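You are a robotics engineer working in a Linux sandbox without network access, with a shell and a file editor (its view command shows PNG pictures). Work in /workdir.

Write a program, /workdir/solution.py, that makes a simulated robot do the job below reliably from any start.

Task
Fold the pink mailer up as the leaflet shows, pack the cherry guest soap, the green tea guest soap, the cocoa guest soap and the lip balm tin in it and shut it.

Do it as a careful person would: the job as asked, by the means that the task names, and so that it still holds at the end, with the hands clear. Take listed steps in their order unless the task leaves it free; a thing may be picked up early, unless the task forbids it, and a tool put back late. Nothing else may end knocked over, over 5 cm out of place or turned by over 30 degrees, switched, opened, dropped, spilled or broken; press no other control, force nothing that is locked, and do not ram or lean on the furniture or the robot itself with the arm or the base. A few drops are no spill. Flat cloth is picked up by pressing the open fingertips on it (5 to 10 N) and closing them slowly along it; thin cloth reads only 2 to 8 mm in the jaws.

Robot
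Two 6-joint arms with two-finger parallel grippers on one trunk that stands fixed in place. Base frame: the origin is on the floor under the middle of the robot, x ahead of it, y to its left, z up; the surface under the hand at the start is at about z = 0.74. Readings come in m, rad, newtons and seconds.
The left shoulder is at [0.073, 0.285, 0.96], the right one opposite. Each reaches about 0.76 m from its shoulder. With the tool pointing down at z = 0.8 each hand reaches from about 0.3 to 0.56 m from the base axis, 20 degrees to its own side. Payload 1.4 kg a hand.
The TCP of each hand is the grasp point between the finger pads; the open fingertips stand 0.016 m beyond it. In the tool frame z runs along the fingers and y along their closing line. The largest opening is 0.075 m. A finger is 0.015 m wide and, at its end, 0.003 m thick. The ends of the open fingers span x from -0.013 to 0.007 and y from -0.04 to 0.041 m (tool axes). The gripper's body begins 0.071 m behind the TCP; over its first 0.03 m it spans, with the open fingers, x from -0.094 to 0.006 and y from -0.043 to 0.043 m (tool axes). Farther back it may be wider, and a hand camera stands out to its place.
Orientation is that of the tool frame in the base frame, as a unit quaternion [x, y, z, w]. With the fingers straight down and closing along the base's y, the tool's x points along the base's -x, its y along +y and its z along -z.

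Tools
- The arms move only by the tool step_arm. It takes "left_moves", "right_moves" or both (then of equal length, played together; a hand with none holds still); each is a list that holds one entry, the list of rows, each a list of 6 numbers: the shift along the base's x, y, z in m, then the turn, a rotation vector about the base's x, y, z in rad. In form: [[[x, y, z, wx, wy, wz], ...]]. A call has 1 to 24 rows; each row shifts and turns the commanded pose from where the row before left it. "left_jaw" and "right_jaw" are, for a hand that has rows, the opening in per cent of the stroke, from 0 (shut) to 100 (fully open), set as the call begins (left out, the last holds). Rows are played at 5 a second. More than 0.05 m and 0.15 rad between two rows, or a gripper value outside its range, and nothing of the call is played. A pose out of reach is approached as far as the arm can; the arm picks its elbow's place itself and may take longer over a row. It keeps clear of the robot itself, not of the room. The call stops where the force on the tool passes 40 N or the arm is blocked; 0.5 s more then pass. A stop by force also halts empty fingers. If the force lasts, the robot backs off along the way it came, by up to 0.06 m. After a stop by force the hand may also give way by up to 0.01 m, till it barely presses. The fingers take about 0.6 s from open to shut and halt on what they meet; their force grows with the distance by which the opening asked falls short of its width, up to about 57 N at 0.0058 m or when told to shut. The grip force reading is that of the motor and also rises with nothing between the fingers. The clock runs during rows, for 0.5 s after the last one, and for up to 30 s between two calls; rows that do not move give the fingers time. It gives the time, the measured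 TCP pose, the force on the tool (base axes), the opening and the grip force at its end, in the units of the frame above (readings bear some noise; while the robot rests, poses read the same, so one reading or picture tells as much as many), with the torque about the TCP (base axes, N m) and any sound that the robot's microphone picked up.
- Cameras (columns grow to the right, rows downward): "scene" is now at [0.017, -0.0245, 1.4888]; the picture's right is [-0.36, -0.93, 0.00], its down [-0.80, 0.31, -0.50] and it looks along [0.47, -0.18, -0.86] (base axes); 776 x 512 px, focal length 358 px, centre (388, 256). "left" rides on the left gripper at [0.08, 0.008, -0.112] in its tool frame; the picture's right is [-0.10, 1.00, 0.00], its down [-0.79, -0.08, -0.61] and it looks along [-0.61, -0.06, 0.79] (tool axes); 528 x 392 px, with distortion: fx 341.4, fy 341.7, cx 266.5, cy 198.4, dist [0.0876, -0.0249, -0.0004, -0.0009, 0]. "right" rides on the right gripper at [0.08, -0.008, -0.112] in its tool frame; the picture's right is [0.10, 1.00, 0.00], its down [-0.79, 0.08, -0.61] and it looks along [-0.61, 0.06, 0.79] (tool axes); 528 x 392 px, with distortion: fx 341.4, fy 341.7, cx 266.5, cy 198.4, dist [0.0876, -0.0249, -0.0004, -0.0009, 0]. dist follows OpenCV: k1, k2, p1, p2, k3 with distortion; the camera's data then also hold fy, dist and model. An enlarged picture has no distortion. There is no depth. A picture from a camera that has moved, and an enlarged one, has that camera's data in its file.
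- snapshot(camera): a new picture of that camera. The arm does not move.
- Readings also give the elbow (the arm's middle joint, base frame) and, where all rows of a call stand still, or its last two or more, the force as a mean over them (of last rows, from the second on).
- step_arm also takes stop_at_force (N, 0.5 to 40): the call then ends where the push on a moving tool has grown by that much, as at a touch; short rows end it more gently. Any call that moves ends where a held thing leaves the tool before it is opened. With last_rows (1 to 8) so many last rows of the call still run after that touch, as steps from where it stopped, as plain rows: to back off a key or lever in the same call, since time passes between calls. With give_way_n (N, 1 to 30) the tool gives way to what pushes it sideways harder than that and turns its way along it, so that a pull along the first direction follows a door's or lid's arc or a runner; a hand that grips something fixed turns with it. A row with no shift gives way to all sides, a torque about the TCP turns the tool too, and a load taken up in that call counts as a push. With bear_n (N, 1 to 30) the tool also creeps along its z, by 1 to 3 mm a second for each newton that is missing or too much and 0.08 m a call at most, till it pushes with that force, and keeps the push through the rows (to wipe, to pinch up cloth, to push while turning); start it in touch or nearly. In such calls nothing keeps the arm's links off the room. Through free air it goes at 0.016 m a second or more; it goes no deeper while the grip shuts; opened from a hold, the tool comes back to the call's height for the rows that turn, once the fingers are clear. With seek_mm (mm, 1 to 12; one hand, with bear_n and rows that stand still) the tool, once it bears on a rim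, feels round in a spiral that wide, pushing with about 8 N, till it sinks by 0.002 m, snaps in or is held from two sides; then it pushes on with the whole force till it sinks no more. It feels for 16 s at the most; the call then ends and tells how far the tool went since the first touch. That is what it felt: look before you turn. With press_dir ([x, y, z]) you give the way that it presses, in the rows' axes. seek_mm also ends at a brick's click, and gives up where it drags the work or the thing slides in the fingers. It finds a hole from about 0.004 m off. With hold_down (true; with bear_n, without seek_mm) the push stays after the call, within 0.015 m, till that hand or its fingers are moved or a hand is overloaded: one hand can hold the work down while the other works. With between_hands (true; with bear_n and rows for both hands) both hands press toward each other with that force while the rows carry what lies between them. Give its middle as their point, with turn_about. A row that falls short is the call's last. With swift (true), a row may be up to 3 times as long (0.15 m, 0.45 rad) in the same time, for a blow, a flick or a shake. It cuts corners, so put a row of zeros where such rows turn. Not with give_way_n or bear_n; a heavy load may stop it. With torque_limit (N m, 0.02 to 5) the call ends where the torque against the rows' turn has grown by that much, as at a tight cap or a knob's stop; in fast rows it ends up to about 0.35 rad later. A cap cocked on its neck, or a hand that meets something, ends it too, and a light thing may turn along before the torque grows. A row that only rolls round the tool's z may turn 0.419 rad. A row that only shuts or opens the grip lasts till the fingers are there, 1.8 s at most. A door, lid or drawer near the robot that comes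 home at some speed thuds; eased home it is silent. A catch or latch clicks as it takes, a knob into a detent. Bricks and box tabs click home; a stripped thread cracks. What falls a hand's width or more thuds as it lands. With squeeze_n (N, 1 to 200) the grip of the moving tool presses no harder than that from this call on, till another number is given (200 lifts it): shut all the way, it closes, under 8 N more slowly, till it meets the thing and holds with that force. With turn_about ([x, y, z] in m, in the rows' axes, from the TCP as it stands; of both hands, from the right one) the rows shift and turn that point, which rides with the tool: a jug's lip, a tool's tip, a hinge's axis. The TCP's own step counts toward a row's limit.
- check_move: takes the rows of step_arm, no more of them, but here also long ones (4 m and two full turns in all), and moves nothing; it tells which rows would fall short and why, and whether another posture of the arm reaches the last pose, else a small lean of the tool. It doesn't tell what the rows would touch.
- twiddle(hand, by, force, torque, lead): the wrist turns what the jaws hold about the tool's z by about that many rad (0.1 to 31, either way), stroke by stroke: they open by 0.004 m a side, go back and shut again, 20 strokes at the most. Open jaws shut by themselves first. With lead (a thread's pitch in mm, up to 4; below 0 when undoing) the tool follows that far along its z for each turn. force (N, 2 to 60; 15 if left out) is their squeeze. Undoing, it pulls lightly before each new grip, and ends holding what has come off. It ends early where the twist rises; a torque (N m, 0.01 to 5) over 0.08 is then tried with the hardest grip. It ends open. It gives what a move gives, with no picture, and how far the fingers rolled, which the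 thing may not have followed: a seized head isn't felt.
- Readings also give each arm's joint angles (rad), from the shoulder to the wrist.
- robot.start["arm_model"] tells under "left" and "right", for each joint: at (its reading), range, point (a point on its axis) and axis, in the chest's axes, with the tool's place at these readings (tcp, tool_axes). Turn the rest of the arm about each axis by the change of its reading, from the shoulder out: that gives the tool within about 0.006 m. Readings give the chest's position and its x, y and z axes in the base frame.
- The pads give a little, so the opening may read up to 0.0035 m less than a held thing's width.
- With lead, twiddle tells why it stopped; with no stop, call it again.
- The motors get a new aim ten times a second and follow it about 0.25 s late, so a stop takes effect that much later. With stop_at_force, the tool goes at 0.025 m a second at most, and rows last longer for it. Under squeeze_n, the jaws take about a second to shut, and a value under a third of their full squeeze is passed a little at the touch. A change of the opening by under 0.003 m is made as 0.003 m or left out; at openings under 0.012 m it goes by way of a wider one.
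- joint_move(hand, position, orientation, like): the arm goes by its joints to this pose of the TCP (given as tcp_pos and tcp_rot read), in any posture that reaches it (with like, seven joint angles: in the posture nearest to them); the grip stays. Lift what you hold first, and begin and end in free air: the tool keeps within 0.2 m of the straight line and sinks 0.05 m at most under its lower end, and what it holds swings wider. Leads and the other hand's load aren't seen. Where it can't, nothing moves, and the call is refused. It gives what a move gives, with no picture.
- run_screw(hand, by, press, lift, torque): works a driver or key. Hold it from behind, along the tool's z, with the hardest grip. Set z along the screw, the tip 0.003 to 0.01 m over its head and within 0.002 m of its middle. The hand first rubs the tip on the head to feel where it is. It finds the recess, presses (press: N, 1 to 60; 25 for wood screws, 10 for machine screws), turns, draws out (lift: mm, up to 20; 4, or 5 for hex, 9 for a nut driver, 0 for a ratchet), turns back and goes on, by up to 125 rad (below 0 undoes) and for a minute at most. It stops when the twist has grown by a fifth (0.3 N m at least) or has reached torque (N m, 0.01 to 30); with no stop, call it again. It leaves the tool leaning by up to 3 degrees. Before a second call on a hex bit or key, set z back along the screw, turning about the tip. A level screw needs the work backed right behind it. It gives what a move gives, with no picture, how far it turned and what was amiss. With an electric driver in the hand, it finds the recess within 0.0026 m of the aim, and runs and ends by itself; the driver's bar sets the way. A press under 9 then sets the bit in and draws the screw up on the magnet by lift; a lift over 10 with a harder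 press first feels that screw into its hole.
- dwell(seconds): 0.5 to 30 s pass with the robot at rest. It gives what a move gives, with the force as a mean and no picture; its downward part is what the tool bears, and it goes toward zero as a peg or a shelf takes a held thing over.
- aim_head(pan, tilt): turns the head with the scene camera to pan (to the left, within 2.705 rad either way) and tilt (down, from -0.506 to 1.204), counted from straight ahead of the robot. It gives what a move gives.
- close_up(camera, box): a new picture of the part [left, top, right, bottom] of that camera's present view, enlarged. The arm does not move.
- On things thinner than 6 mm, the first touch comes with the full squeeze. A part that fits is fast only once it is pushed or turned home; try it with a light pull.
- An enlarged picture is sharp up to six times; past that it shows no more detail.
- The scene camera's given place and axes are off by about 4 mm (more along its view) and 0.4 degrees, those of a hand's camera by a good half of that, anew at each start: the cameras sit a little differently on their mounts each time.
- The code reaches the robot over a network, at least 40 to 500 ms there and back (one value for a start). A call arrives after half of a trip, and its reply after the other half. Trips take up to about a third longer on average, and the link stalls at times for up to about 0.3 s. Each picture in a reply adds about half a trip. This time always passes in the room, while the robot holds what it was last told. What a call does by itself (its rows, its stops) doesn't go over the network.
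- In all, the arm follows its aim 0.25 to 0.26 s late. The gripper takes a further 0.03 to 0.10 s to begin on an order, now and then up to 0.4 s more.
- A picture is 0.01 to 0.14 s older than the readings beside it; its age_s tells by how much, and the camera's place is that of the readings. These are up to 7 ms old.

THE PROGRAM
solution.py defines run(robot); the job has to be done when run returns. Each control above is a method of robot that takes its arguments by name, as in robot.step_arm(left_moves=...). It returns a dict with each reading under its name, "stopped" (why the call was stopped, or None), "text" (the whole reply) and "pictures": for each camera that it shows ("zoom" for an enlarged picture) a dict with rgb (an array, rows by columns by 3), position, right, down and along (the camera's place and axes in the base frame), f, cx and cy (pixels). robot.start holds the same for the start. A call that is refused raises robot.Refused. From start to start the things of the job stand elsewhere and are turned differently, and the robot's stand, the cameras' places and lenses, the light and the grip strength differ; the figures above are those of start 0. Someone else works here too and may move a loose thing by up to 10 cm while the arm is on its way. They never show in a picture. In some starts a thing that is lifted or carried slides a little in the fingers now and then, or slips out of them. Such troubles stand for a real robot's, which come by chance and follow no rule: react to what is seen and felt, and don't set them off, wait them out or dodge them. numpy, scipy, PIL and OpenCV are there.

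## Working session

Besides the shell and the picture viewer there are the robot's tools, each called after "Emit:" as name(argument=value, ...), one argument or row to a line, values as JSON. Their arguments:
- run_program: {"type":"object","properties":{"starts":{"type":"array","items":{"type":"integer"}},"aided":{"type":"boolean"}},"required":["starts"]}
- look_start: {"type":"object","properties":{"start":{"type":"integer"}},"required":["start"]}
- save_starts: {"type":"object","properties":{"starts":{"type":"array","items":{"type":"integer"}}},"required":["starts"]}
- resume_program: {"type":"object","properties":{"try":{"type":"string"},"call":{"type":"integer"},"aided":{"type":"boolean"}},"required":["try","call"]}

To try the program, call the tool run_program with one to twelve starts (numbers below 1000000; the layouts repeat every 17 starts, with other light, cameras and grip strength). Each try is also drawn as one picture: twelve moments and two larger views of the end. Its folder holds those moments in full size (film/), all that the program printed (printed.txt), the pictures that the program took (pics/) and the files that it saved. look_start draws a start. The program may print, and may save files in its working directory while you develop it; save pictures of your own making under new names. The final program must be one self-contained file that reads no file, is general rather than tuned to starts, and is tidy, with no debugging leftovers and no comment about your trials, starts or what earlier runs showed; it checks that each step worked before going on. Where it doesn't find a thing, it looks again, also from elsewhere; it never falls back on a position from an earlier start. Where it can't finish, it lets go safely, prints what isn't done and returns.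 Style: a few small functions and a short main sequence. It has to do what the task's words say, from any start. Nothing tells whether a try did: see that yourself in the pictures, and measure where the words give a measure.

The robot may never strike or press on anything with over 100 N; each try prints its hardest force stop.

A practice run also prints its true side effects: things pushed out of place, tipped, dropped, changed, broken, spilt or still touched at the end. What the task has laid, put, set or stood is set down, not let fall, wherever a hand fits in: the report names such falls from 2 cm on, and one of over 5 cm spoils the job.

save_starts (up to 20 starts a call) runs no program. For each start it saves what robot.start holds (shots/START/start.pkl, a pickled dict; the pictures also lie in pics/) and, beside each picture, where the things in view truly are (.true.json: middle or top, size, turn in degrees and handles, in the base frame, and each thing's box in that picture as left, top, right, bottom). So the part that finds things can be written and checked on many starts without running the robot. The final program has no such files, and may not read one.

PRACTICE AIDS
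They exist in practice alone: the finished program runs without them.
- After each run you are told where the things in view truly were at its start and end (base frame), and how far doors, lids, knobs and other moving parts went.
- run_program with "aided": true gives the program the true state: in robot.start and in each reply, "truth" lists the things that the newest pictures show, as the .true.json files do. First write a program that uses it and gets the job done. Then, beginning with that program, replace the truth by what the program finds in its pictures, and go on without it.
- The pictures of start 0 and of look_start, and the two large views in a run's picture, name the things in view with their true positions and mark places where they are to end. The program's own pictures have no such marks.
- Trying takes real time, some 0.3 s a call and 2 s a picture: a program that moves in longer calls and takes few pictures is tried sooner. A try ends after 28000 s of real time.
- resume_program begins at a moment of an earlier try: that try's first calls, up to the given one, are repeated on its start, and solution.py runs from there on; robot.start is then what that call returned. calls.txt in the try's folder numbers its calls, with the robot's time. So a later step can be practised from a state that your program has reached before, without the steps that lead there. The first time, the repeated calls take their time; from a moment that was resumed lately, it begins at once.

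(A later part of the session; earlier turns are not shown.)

```bash
cd /workdir && wc -l src/*.py && cat src/e_rig.py
```

```text
  102 src/a_math.py
  134 src/b_arm.py
   60 src/c_card.py
  158 src/d_eye.py
  279 src/e_rig.py
  202 src/f_sight.py
  169 src/g_moves.py
  172 src/h_walls.py
  199 src/i_sides.py
  146 src/j_goods.py
  105 src/k_lid.py
  112 src/z_main.py
 1838 total


class Ground:
    """What is known of the table: its front edge, and how far each cell is from anything on it and from anything tall."""
    CELLS = grid(np.arange(0, 1100, 10), np.arange(-900, 800, 10), [TABLE]).reshape(110, 170, 3)

    def __init__(self):
        self.seen, self.bare = np.zeros((2, 2, 110, 170))
        self.edge, self.distances = 0.0, np.full((2, 110, 170), 200.0)

    def add(self, view, M):
        """Takes in a view with the flat mailer at M: a place is empty if bare table shows behind it."""
        table = np.maximum(view.wood, cv2.dilate(view.cover(M, {}), np.ones((11, 11))))
        for k, height in enumerate((0, 100)):
            points = apply(inv(view.C), self.CELLS + height * Z)
            clear = (view.sample(view.clear, points) > 0.99) & (points[..., 2] > 100)
            self.seen[k] += clear
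            self.bare[k] += clear & (view.sample(table, points) > 0.7)

    def settle(self):
        empty = self.bare > 0.15 * self.seen
        row = np.argmax(empty[0, :, 50:120].mean(1) > 0.5)
        taken = np.uint8([~empty[0], ~empty[0] & ~empty[1] & (self.seen[1] > 0)])
        taken[0, :row + 2] = taken[1, :row + 20] = 0
        taken = [cv2.morphologyEx(layer, cv2.MORPH_OPEN, np.ones((size, size))) for layer, size in zip(taken, (3, 5))]
        self.edge, self.distances = 10.0 * row, 10 * np.array([cv2.distanceTransform(1 - t, cv2.DIST_L2, 5) for t in taken]) - 5

    def gap(self, points):
        """How far these points are from the things that stand about."""
        cells = np.clip(np.int32((points[..., :2] - self.CELLS[0, 0, :2]) / 10 + 0.5), 0, [109, 169])
        low, tall = np.maximum(self.distances[:, cells[..., 0], cells[..., 1]], 0)
        return np.minimum(np.hypot(low, np.maximum(points[..., 2] - TABLE - 26, 0)),
                          np.hypot(tall, np.maximum(points[..., 2] - TABLE - 330, 0)))


class Rig:
    """The robot with what it knows: the mailer's place M, its creases' angles, the table and the scene camera's place."""

    def __init__(self, robot):
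        self.robot, self.reply = robot, robot.start
        self.hands = {name: Hand(self, name) for name in SIDE}
        self.M, self.angles, self.ground, self.goods = pose([400, 0, TABLE]), {}, Ground(), {}
        self.scene = camera_pose(robot.start["pictures"]["scene"])
        self.random, self.heard, self.packed = np.random.default_rng(0), "", []

    def send(self, aims, **options):
        """One call that leads each given hand through its list of joint angles, a row for each."""
        for hand, path in aims.items():
            poses = chain(hand.name, np.array([hand.aim, *path]))[6] @ TCP
            options[hand.name + "_moves"] = [[(gap(A, B) / [1000, 1000, 1000, 1, 1, 1]).tolist() for A, B in zip(poses, poses[1:])]]
        try:
            self.reply = self.robot.step_arm(**options)
        except self.robot.Refused as refusal:
            raise Trouble(f"a move was refused: {refusal}")
        self.heard += self.reply.get("heard") or ""
        stopped = self.reply["stopped"]
        for hand in self.hands.values():
            hand.read(self.reply)
            hand.aim = hand.q if stopped else aims.get(hand, [hand.aim])[-1]
        return stopped

    def play(self, paths, step=30.0, turn=0.12, rest=0, patience=3, **options):
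        """Leads each given hand through its joint angles in rows of at most step and turn. It goes on after a stop that only
        tells of something leaving the fingers, and more lightly after a block: the steps check for themselves what they did."""
        rows = {hand: hand.rows(path, step, turn) for hand, path in paths.items()}
        count = max(map(len, rows.values())) + rest
        rows = {hand: np.array((r + r[-1:] * count)[:count]) for hand, r in rows.items()}
        for i in range(0, count, 24):
            left = {hand: np.array([hand.aim]) for hand in self.hands.values()}
            stopped = self.send({hand: r[i:i + 24] for hand, r in rows.items()}, **options)
            if stopped:
                row = re.search(r"row (\d+).*(left the tool|blocked)", stopped)
                require(row and patience, stopped)
                left.update({hand: r[min(i + int(row[1]), count) - 1:] for hand, r in rows.items()})
                eased = {hand: r - 0.15 * (r[0] - hand.q) * (row[2] == "blocked" and f"({hand.name}" in stopped) for hand, r in left.items()}
                return self.play(eased, step, turn, 0, patience - 1, **options)


# A key is a pose of a hand in the mailer's frame, with how it pushes there, its opening, and the creases' angles then.
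Key = namedtuple("Key", "T force point torque jaw state")


def key(p, R, force=ZERO, point=ZERO, torque=ZERO, jaw=0, **state):
    """The key that puts a point of the hand at p."""
    return Key(pose(p - R @ np.asarray(point, float), R), np.asarray(force, float), point, torque, jaw, state)


def backed(k, back=0, up=0):
    return k._replace(T=pose(up * Z) @ k.T @ pose(-back * Z), force=ZERO, torque=ZERO)


def tool(yaw, lean=0, toward=0):
    """Fingers down, turned by yaw, then leaned to point toward that azimuth."""
    return rot(rot(Z, toward) @ -Y, lean) @ rot(Z, yaw) @ DOWN


def tilt(yaw, pitch, lean=0):
    """Fingers down, turned by yaw, pitched to point toward the lid, then leaned to point away from the hand's own side."""
    return rot(X, -lean) @ rot(Y, -pitch) @ tool(yaw)


ANY_WAY = np.array([tool(yaw, lean, toward) for lean in range(0, 91, 10) for toward in range(0, 360 if lean else 1, 20)
                    for yaw in range(0, 360, 15)])
AMPLE, LEAST = np.array([14, 25, 16, 10, 22.0]), np.array([6, 15, 22, 18, 12.0])
WEIGHTS = np.array([4, 4, 3, 2, 2, 1])


def worry(room):
    """A cost for rows of the slack to the joints' ends and the gaps to shelf, laid table, mailer and other arm."""
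    short = np.maximum(1 - room / AMPLE, 0)
    return (8 * short ** 2 + 2 * short + 0.3 * np.maximum(1 - room / (2.5 * AMPLE), 0)).sum(-1)


class Hand(Arm):
    """An arm at work. Its keys and the names of side panels are told as for the left hand, and mirrored for the right."""

    def __init__(self, rig, name):
        super().__init__(name, rig.reply)
        self.rig, self.mirror = rig, np.diag([1.0, SIDE[name], 1, 1])
        self.held = self.grip = self.bearing = self.fetched = None
        self.idle = self.locked = False

    @property
    def mate(self):
        return self.rig.hands[OTHER[self.name]]

    @property
    def radii(self):
        return np.where(AT_TIP, 30, RADII) if self.fetched else RADII

    def own(self, name):
        return f"{self.name}_{name}" if "left_" + name in PANELS else name

    def angles(self, state):
        own = {self.own(name): angle * (SIDE[self.name] if name == "roll" else 1) for name, angle in state.items()}
        return {**self.rig.angles, **own}

    def expect(self, **state):
        self.rig.angles = self.angles(state)

    def angle(self, name):
        return self.rig.angles.get(self.own(name), 0.0)

    def panel(self, name, **state):
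        return self.mirror @ frames(np.eye(4), self.angles(state))[self.own(name)] @ self.mirror

    def local(self, T):
        return self.mirror @ inv(self.rig.M) @ T @ self.mirror

    def place(self):
        return self.local(self.tip())

    def posture(self, T, M=None):
        return self.solve((self.rig.M if M is None else M) @ self.mirror @ T @ self.mirror)

    def command(self, k, M=None):
        S = self.mirror[:3, :3]
        W = (self.rig.M if M is None else M)[:3, :3] @ S
        return self.leaning(self.posture(k.T, M), W @ k.force, S @ k.point, W @ k.torque * SIDE[self.name])

    def room(self, q, opening, state=None, skip=(), mates=None, touching=True, aim=None):
        """For joint angles: the slack to the joints' ends (degrees) and the gaps to shelf, laid table, mailer and other arm.
        The mailer counts if a state is given; the other arm as it stands, unless its postures and openings are given.
        The robot keeps its own margin to itself, and goes by the commands for that."""
        read, true = spheres(self.name, q if aim is None else aim, opening), self.balls(q, opening)
        use = ~AT_TIP if touching else RADII > 0
        balls, radii, mate = true[..., use, :], self.radii[use], self.mate
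        gaps = [np.degrees(np.minimum(q - LOW, HIGH - q).min(-1)), np.minimum(shelf_gap(read), shelf_gap(true) + 5),
                (balls[..., 2] - radii).min(-1) - TABLE, *np.full((2, *q.shape[:-1]), 99.0)]
        if "ground" not in skip:
            gaps[2] = np.minimum(gaps[2], (self.rig.ground.gap(balls) - radii).min(-1))
        if state is not None:
            parts, skip = frames(self.rig.M, self.angles(state)), [self.own(name) for name in skip]
            gaps[3] = solid_gap(balls, radii, [PRISMS[n] @ inv(T) for n, T in parts.items() if n not in skip])
        for other, width in [(mate.q, mate.opening)] if mates is None else mates:
            gaps[4] = np.minimum(gaps[4], arm_gap(true, mate.balls(other, width)) - 8)
            gaps[4] = np.minimum(gaps[4], arm_gap(read, spheres(mate.name, mate.aim if mates is None else other, width)) - 28)
        return np.stack(gaps, -1)

    def choose(self, keys, cost=0, **options):
        """Of keys that each hold the same number of poses, those poses that leave most room; with their number and cost."""
        postures, commands = np.array([self.posture(k.T) for k in keys]), np.array([self.command(k) for k in keys])
        slack = np.minimum(np.minimum(postures, commands) - LOW, HIGH - np.maximum(postures, commands)).min((0, 2))
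        cost = cost + 200 * np.maximum(abs(commands - postures).max((0, 2)) - 0.125, 0) + 100 * np.maximum(0.1 - slack, 0)
        some = np.flatnonzero(slack >= min(slack.max(), 0.05))
        rooms = [self.room(q[some], k.jaw, k.state, aim=aim[some], **options) for q, aim, k in zip(postures, commands, keys)]
        cost = cost[some] + worry(np.min(rooms, 0))
        best = some[cost.argmin()]
        return [k._replace(T=k.T[best]) for k in keys], best, cost.min()

    def rows(self, path, step, turn):
        rows = []
        require((abs(np.clip(path, LOW, HIGH) - path) < [0.1, 0.1, 1.2, 0.1, 0.1, 0.1]).all(), f"the {self.name} hand does not reach there")
        path = np.clip(path, LOW, HIGH)
        for a, b in zip([self.aim, *path], path):
            fine = chain(self.name, np.linspace(a, b, 7))[6] @ TCP
            d = np.array([gap(A, B) for A, B in zip(fine, fine[1:])])
            rows += list(np.linspace(a, b, int(6 * max(norm(d[:, :3]).max() / step, norm(d[:, 3:]).max() / turn)) + 2)[1:])
        return rows

    def claim(self, path):
        """Sends the other hand aside if it stands idle in the way."""
        self.idle = False
        if self.mate.idle and self.room(np.array([self.aim, *path]), self.opening)[:, 4].min() < LEAST[4]:
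            self.mate.park()

    def go(self, *path, jaw=None, along={}, **options):
        self.claim(path)
        if jaw is not None:
            options[self.name + "_jaw"] = float(np.clip(jaw / 0.75, 0, 100))
        self.rig.play({self: path or [self.aim], **along}, **options)

    def do(self, *keys, keep=0, **options):
        """Goes through the keys, keeping so much of how far it now trails; the other hand, if it bears down, leans against it."""
        mate, along = self.mate, {}
        if mate.bearing is not None:
            along[mate] = [mate.leaning(mate.bearing, (self.rig.M @ self.mirror)[:3, :2] @ keys[-1].force[:2] * -0.45)]
        keys = [keys[0], *(b._replace(T=T) for a, b in zip(keys, keys[1:])
                           for T in between(a.T, b.T, int(norm(gap(a.T, b.T)[3:]) / 0.3) + 1))]
        self.go(*[self.command(k) + keep * (self.aim - self.q) for k in keys], along=along, **options)

    def bear(self, k, **options):
        """Holds the mailer down with this key from now on."""
        self.go(self.command(k), **options)
        self.bearing = self.aim

    def route(self, goal, opening):
        """A clear way through joint space, by growing a tree from either end and then cutting corners."""
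        start, random, k = self.aim, self.rig.random, 0
        ends = self.room(np.array([start, goal]), opening, {}, touching=False)

        def clear(a, b):
            q, need = np.linspace(a, b, int(norm((b - a) * WEIGHTS) / 0.1) + 2), LEAST * (1 if k < 400 else 0.5)
            for end, at in zip(ends, (start, goal)):
                need = np.minimum(need, end - 2 + 12 * norm((q - at) * WEIGHTS)[:, None])
            return (self.room(q, opening, {}, touching=False) >= need).all()

        trees, way = [[[start]], [[goal]]], [start, goal] if clear(start, goal) else None
        for k in range(1000):
            if way:
                break
            mine, theirs = trees[k % 2], trees[1 - k % 2]
            to = np.clip(start + random.random() * (goal - start) + random.normal(0, 0.2 + k % 400 / 600, 6), LOW, HIGH)
            branch = min(mine, key=lambda b: norm((b[-1] - to) * WEIGHTS))
            to = branch[-1] + (to - branch[-1]) * min(1, random.uniform(0.3, 1.5) / norm((to - branch[-1]) * WEIGHTS))
            if clear(branch[-1], to):
                mine.append(branch + [to])
                near = min(theirs, key=lambda b: norm((b[-1] - to) * WEIGHTS))
                if clear(to, near[-1]):
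                    way = (mine[-1] + near[::-1])[::1 - 2 * (k % 2)]
        require(way, f"the {self.name} hand finds no clear way")
        short = [0]
        while short[-1] < len(way) - 1:
            i = short[-1]
            short.append(next(j for j in range(len(way) - 1, i, -1) if j == i + 1 or clear(way[i], way[j])))
        return [way[i] for i in short[1:]]

    def travel(self, goal, jaw=None):
        """Goes through free air; briskly, unless it carries something."""
        pace = dict(step=75, turn=0.27, swift=True, rest=1) if not self.fetched else {}
        self.claim([goal])
        for q in self.route(goal, max(jaw or 0, self.opening)):
            self.go(q, jaw=jaw, **pace)

    def park(self):
        poses = pose(grid([240, 300], [350, 410], [930, 990]) * [1, SIDE[self.name], 1], tool(20 * SIDE[self.name]))
        q = self.solve(poses)
        self.travel(q[(worry(self.room(q, 75, {}, touching=False)) + 0.1 * norm(q - self.q)).argmin()])
        self.idle = True

    def withdraw(self, back=0, up=0, jaw=None):
        """Stops pushing, opens the fingers if told to, and draws back along them and upward."""
        self.held = self.bearing = None
        if jaw is not None:
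            self.go(self.q)
            self.go(jaw=jaw, rest=1, squeeze_n=200)
        T = pose(up * Z) @ self.tip() @ pose(-back * Z)
        q = self.solve(pose(np.outer([0, 0.02, 0.05, 0.1], shoulder(self.name) - T[:3, 3])) @ T)
        self.go(self.q, np.clip(q[np.argmax(q[:, 2] > LOW[2] + 0.1)], LOW, HIGH))
```

```bash
cd /workdir && cat src/i_sides.py
```

```text
FRONT_GRIPS = grid([-100], [30, 45], [-45, -35, -25, -15], [1, -1])
FRONT_GRIPS = pinch(FRONT_GRIPS[:, :2], *FRONT_GRIPS[:, 2:].T)
PROP = key((-35, 100, 65), tilt(0, 54), ZERO, PALM, jaw=50)


def flap_keys():
    """The shut fingers slide in under the side flap, stand its outer wall up, and climb to its inner wall."""
    return [key((u, v, z), tilt(0, pitch, lean), [0, -push, 0]) for u, v, z, pitch, lean, push in (
        (-15, 252, 42, 8, 52, 0), (-15, 195, 32, 8, 52, 0), (-15, 168, 32, 10, 52, 1), (-12, 146, 41, 12, 55, 1.5),
        (-5, 128, 54, 20, 57, 1.5), (5, 106, 53, 28, 48, 2), (12, 110, 100, 42, 12, 1))]


def straddle(u, v, z, jaw, pitch=50, lean=0, force=ZERO):
    """Fingers on either side of the side wall, the inner fingertip at u, v, z."""
    return key((u, v, z), tilt(0, pitch, lean), force, [0, -jaw / 2, 0], jaw=jaw)


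def roll_keys():
    return [straddle(u, v, z, 75, 48, 0, [0, -inward, -down]) for u, v, z, inward, down in (
        (20, 92, 103, 3, 1), (20, 73, 90, 2, 3), (20, 62, 80, 1, 4), (20, 54, 65, 0, 3), (40, 54, 52, 0, 2))]


def close_keys():
    return [straddle(42, v, z, jaw) for v, z, jaw in ((60, 38, 66), (64, 31, 56), (70, 26, 44), (77, 23, 33), (95, 22, 8))]


def prop_jobs(hand):
    return [(hand, PROP), (hand, key((75, 144, 26), tilt(0, 0, 50))), (hand.mate, carry(hand.mate)),
            (hand.mate, key((120, 110, 100), tilt(0, 5, 45)))]


def side_jobs(hand):
    keys = [*flap_keys()[:2], *flap_keys()[3::2], roll_keys()[0], roll_keys()[3], close_keys()[-1]]
    return [(hand, k) for k in keys] + [(hand.mate, k) for k in (carry(hand.mate), tipped(hand.mate))]


def fold_ear(hand, name, end):
    """Pushes an ear round and beyond, so that it stays square. A back wall that is not held gives way meanwhile."""
    first, back = hand.angle(name), hand.angle("back")
    give = end > 0 and hand.mate.held == "front"
    push_round(hand, name, [(angle, end * (64 + height), 99.8 + out, push, off, back + give * more)
                            for angle, height, out, push, off, more in (
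        (first, 26, 44, 0, 9, 0), (first + 20, 25, 44, 2, 0, 5), (max(55, first + 30), 24, 44, 2, 0, 8),
        (max(85, first + 40), 24, 44, 2, 0, 6), (122, 20, 44, 1.5, 0, -3), (156, 18, 42, 1.5, 0, -13))], 3, "back")


def fold_ears(hand):
    for least in (79, 68, 68):
        ears = [(name, end) for name, end in (("front_ear", -1), ("back_ear", 1)) if hand.angle(name) < least]
        if not ears:
            return
        for name, end in ears:
            fold_ear(hand, name, end)
        inspect(hand, front_ear=20, back_ear=20)
    raise Trouble(f"the {hand.name} ears do not stay in")


def keep_hold(hand):
    """The hand has clamped a side of the box, and holds it from now on."""
    hand.held, hand.grip = "base", hand.place()
    press_down(hand)


def stand_lid(hand):
    """Pushes the lid until the back wall is seen to stand just short of square; returns the key that leads away from it."""
    rig = hand.rig
    inspect(hand, back=10)
    outside, behind, upright, clear = behind_lid(
        hand, 2, [((200, 100), 0, 12, {}), ((215, 92), 0.8, 0, dict(back=85)), ((215, 106), 0, 25, dict(back=86))])
    arrive(hand, outside)
    hand.do(behind, upright, step=20, rest=1)
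    hand.expect(back=84, lid=3)
    for _ in range(6):
        track(rig, [look(rig, hand), overview(rig)], {"back": 5})
        short = 88 - hand.angle("back")
        if abs(short) < 1.3:
            break
        hand.do(upright._replace(T=about([64, 0, 0], rot(-Y, short)) @ hand.place(), force=ZERO), keep=1, step=6, rest=1)
    return clear


def prop_walls(hand):
    """Holds front and back wall square with one hand: its palm keeps the front ear down, and its fingers clamp the back ear
    while the other hand pushes the lid upright."""
    mate = hand.mate
    arrive(hand, backed(PROP, up=70))
    hand.do(backed(PROP, up=10), step=20)
    hand.do(backed(PROP, up=4), keep=1, step=8)
    hand.bear(PROP._replace(force=-14 * Z), step=8, turn=0.05)
    hand.go(jaw=5.5, rest=3)
    mate.withdraw(jaw=30, back=55)
    clear = stand_lid(mate)
    hand.go(jaw=0, rest=4, squeeze_n=200)
    mate.do(clear)
    hand.expect(lid=1, front=90, back_ear=90, front_ear=90)
    inspect(mate, back=8)
    require(1 < hand.opening < 5 and 84 < hand.angle("back") < 91, "the walls do not stand square")
    keep_hold(hand)


def raise_flap(hand):
    """The other hand tips the box so that the fingers get under the side flap."""
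    mate, (outside, beneath, *keys) = hand.mate, flap_keys()
    arrive(hand, backed(outside, up=15))
    mate.bear(tipped(mate))
    hand.do(outside, beneath)
    press_down(mate, step=15)
    for k in keys:
        hand.do(k, step=15)
    hand.do(straddle(12, 111, 102, 75, 45, 5), jaw=75)
    hand.expect(outer=84, top=3, inner=3)
    track(hand.rig, [look(hand.rig, hand), overview(hand.rig)], {hand.own("outer"): 25})
    require(hand.angle("outer") > 60, f"the {hand.name} flap does not come up")


def regain_flap(hand):
    """Pushes a side that was rolled before, and has sprung back, up again with the outer finger."""
    outside, upright = (straddle(20, v, z, 75, 48, 30) for v, z in ((95, 88), (48, 85)))
    arrive(hand, backed(outside, up=40))
    hand.do(outside, upright, step=12)


def roll_over(hand, keys):
    """Rolls the inner wall over the ears and down, and brings the fingers together round the double wall."""
    for k in keys:
        hand.do(k, keep=0.6 * (k.T[2, 3] < 70), step=10)
    require(hand.place()[2, 3] < 70, f"the {hand.name} inner wall does not roll over")
    hand.expect(outer=52, top=55, inner=57)
    *keys, last = close_keys()
    for k in keys:
        hand.do(k, keep=1, jaw=k.jaw, step=8)
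    hand.do(last, keep=0.5, jaw=last.jaw, step=6, rest=4, squeeze_n=200)


def squeeze_wall(hand):
    """Waits until the fingers have drawn the tabs over the floor to their slots."""
    for _ in range(5):
        if hand.opening > 11:
            hand.go(hand.q, rest=5)
    require(8.2 < hand.opening < 11, f"the {hand.name} wall does not close")


def lock(hand):
    """The palm presses on the top of the lightly squeezed wall until its tabs hook, and then, with open fingers, clicks them home."""
    rig, jaw = hand.rig, 8
    squeeze_wall(hand)
    rest = hand.posture(about(hand.place()[:3, 3], rot(Y, -2)) @ hand.place())

    def press(down, up, **options):
        lever = np.cross(hand.tip()[:3, :3] @ -PALM, up * Z)
        hand.go(hand.leaning(rest, (up - down) * Z, PALM, lever, 0.24), step=4, turn=0.03, **options)

    for count in range(6):
        if count:
            hand.go(jaw=jaw, rest=5)
            squeeze_wall(hand)
        jaw = np.clip(jaw + (hand.squeeze - 10) / 12, 7, 10)
        for load in ((15, 3), (25, 6), (35, 10), (42, 15), (35, 10), (10, 0)):
            press(*load, rest=4)
            if "click" in rig.heard:
                press(42, 15, rest=4)
                break
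        press(24, 0, jaw=15, rest=10 if "click" in rig.heard else 4)
        hand.go(rest)
        if "click" in rig.heard:
            break
    hand.locked = True
    hand.expect(outer=90, top=88, inner=92, front_ear=90, back_ear=90, front=88, back=88)


def clamp_side(hand):
    hand.go(jaw=0, rest=2, squeeze_n=200)
    require(7 < hand.opening < 11, f"the {hand.name} hand does not hold its wall")
    keep_hold(hand)


def take_side(hand):
    k = straddle(42, 82, 24, 34)
    arrive(hand, backed(k, up=75))
    hand.do(k, keep=0.5, step=15)
    clamp_side(hand)


def fold_side(hand):
    """Folds one side while the other hand holds the box; then this hand holds it."""
    hold_box(hand.mate, side_jobs)
    hand.rig.heard = ""
    if hand.angle("top") < 25:
        fold_ears(hand)
        raise_flap(hand)
        roll_over(hand, roll_keys())
    else:
        regain_flap(hand)
        roll_over(hand, roll_keys()[3:])
    lock(hand)
    clamp_side(hand)
    let_go(hand.mate)
```

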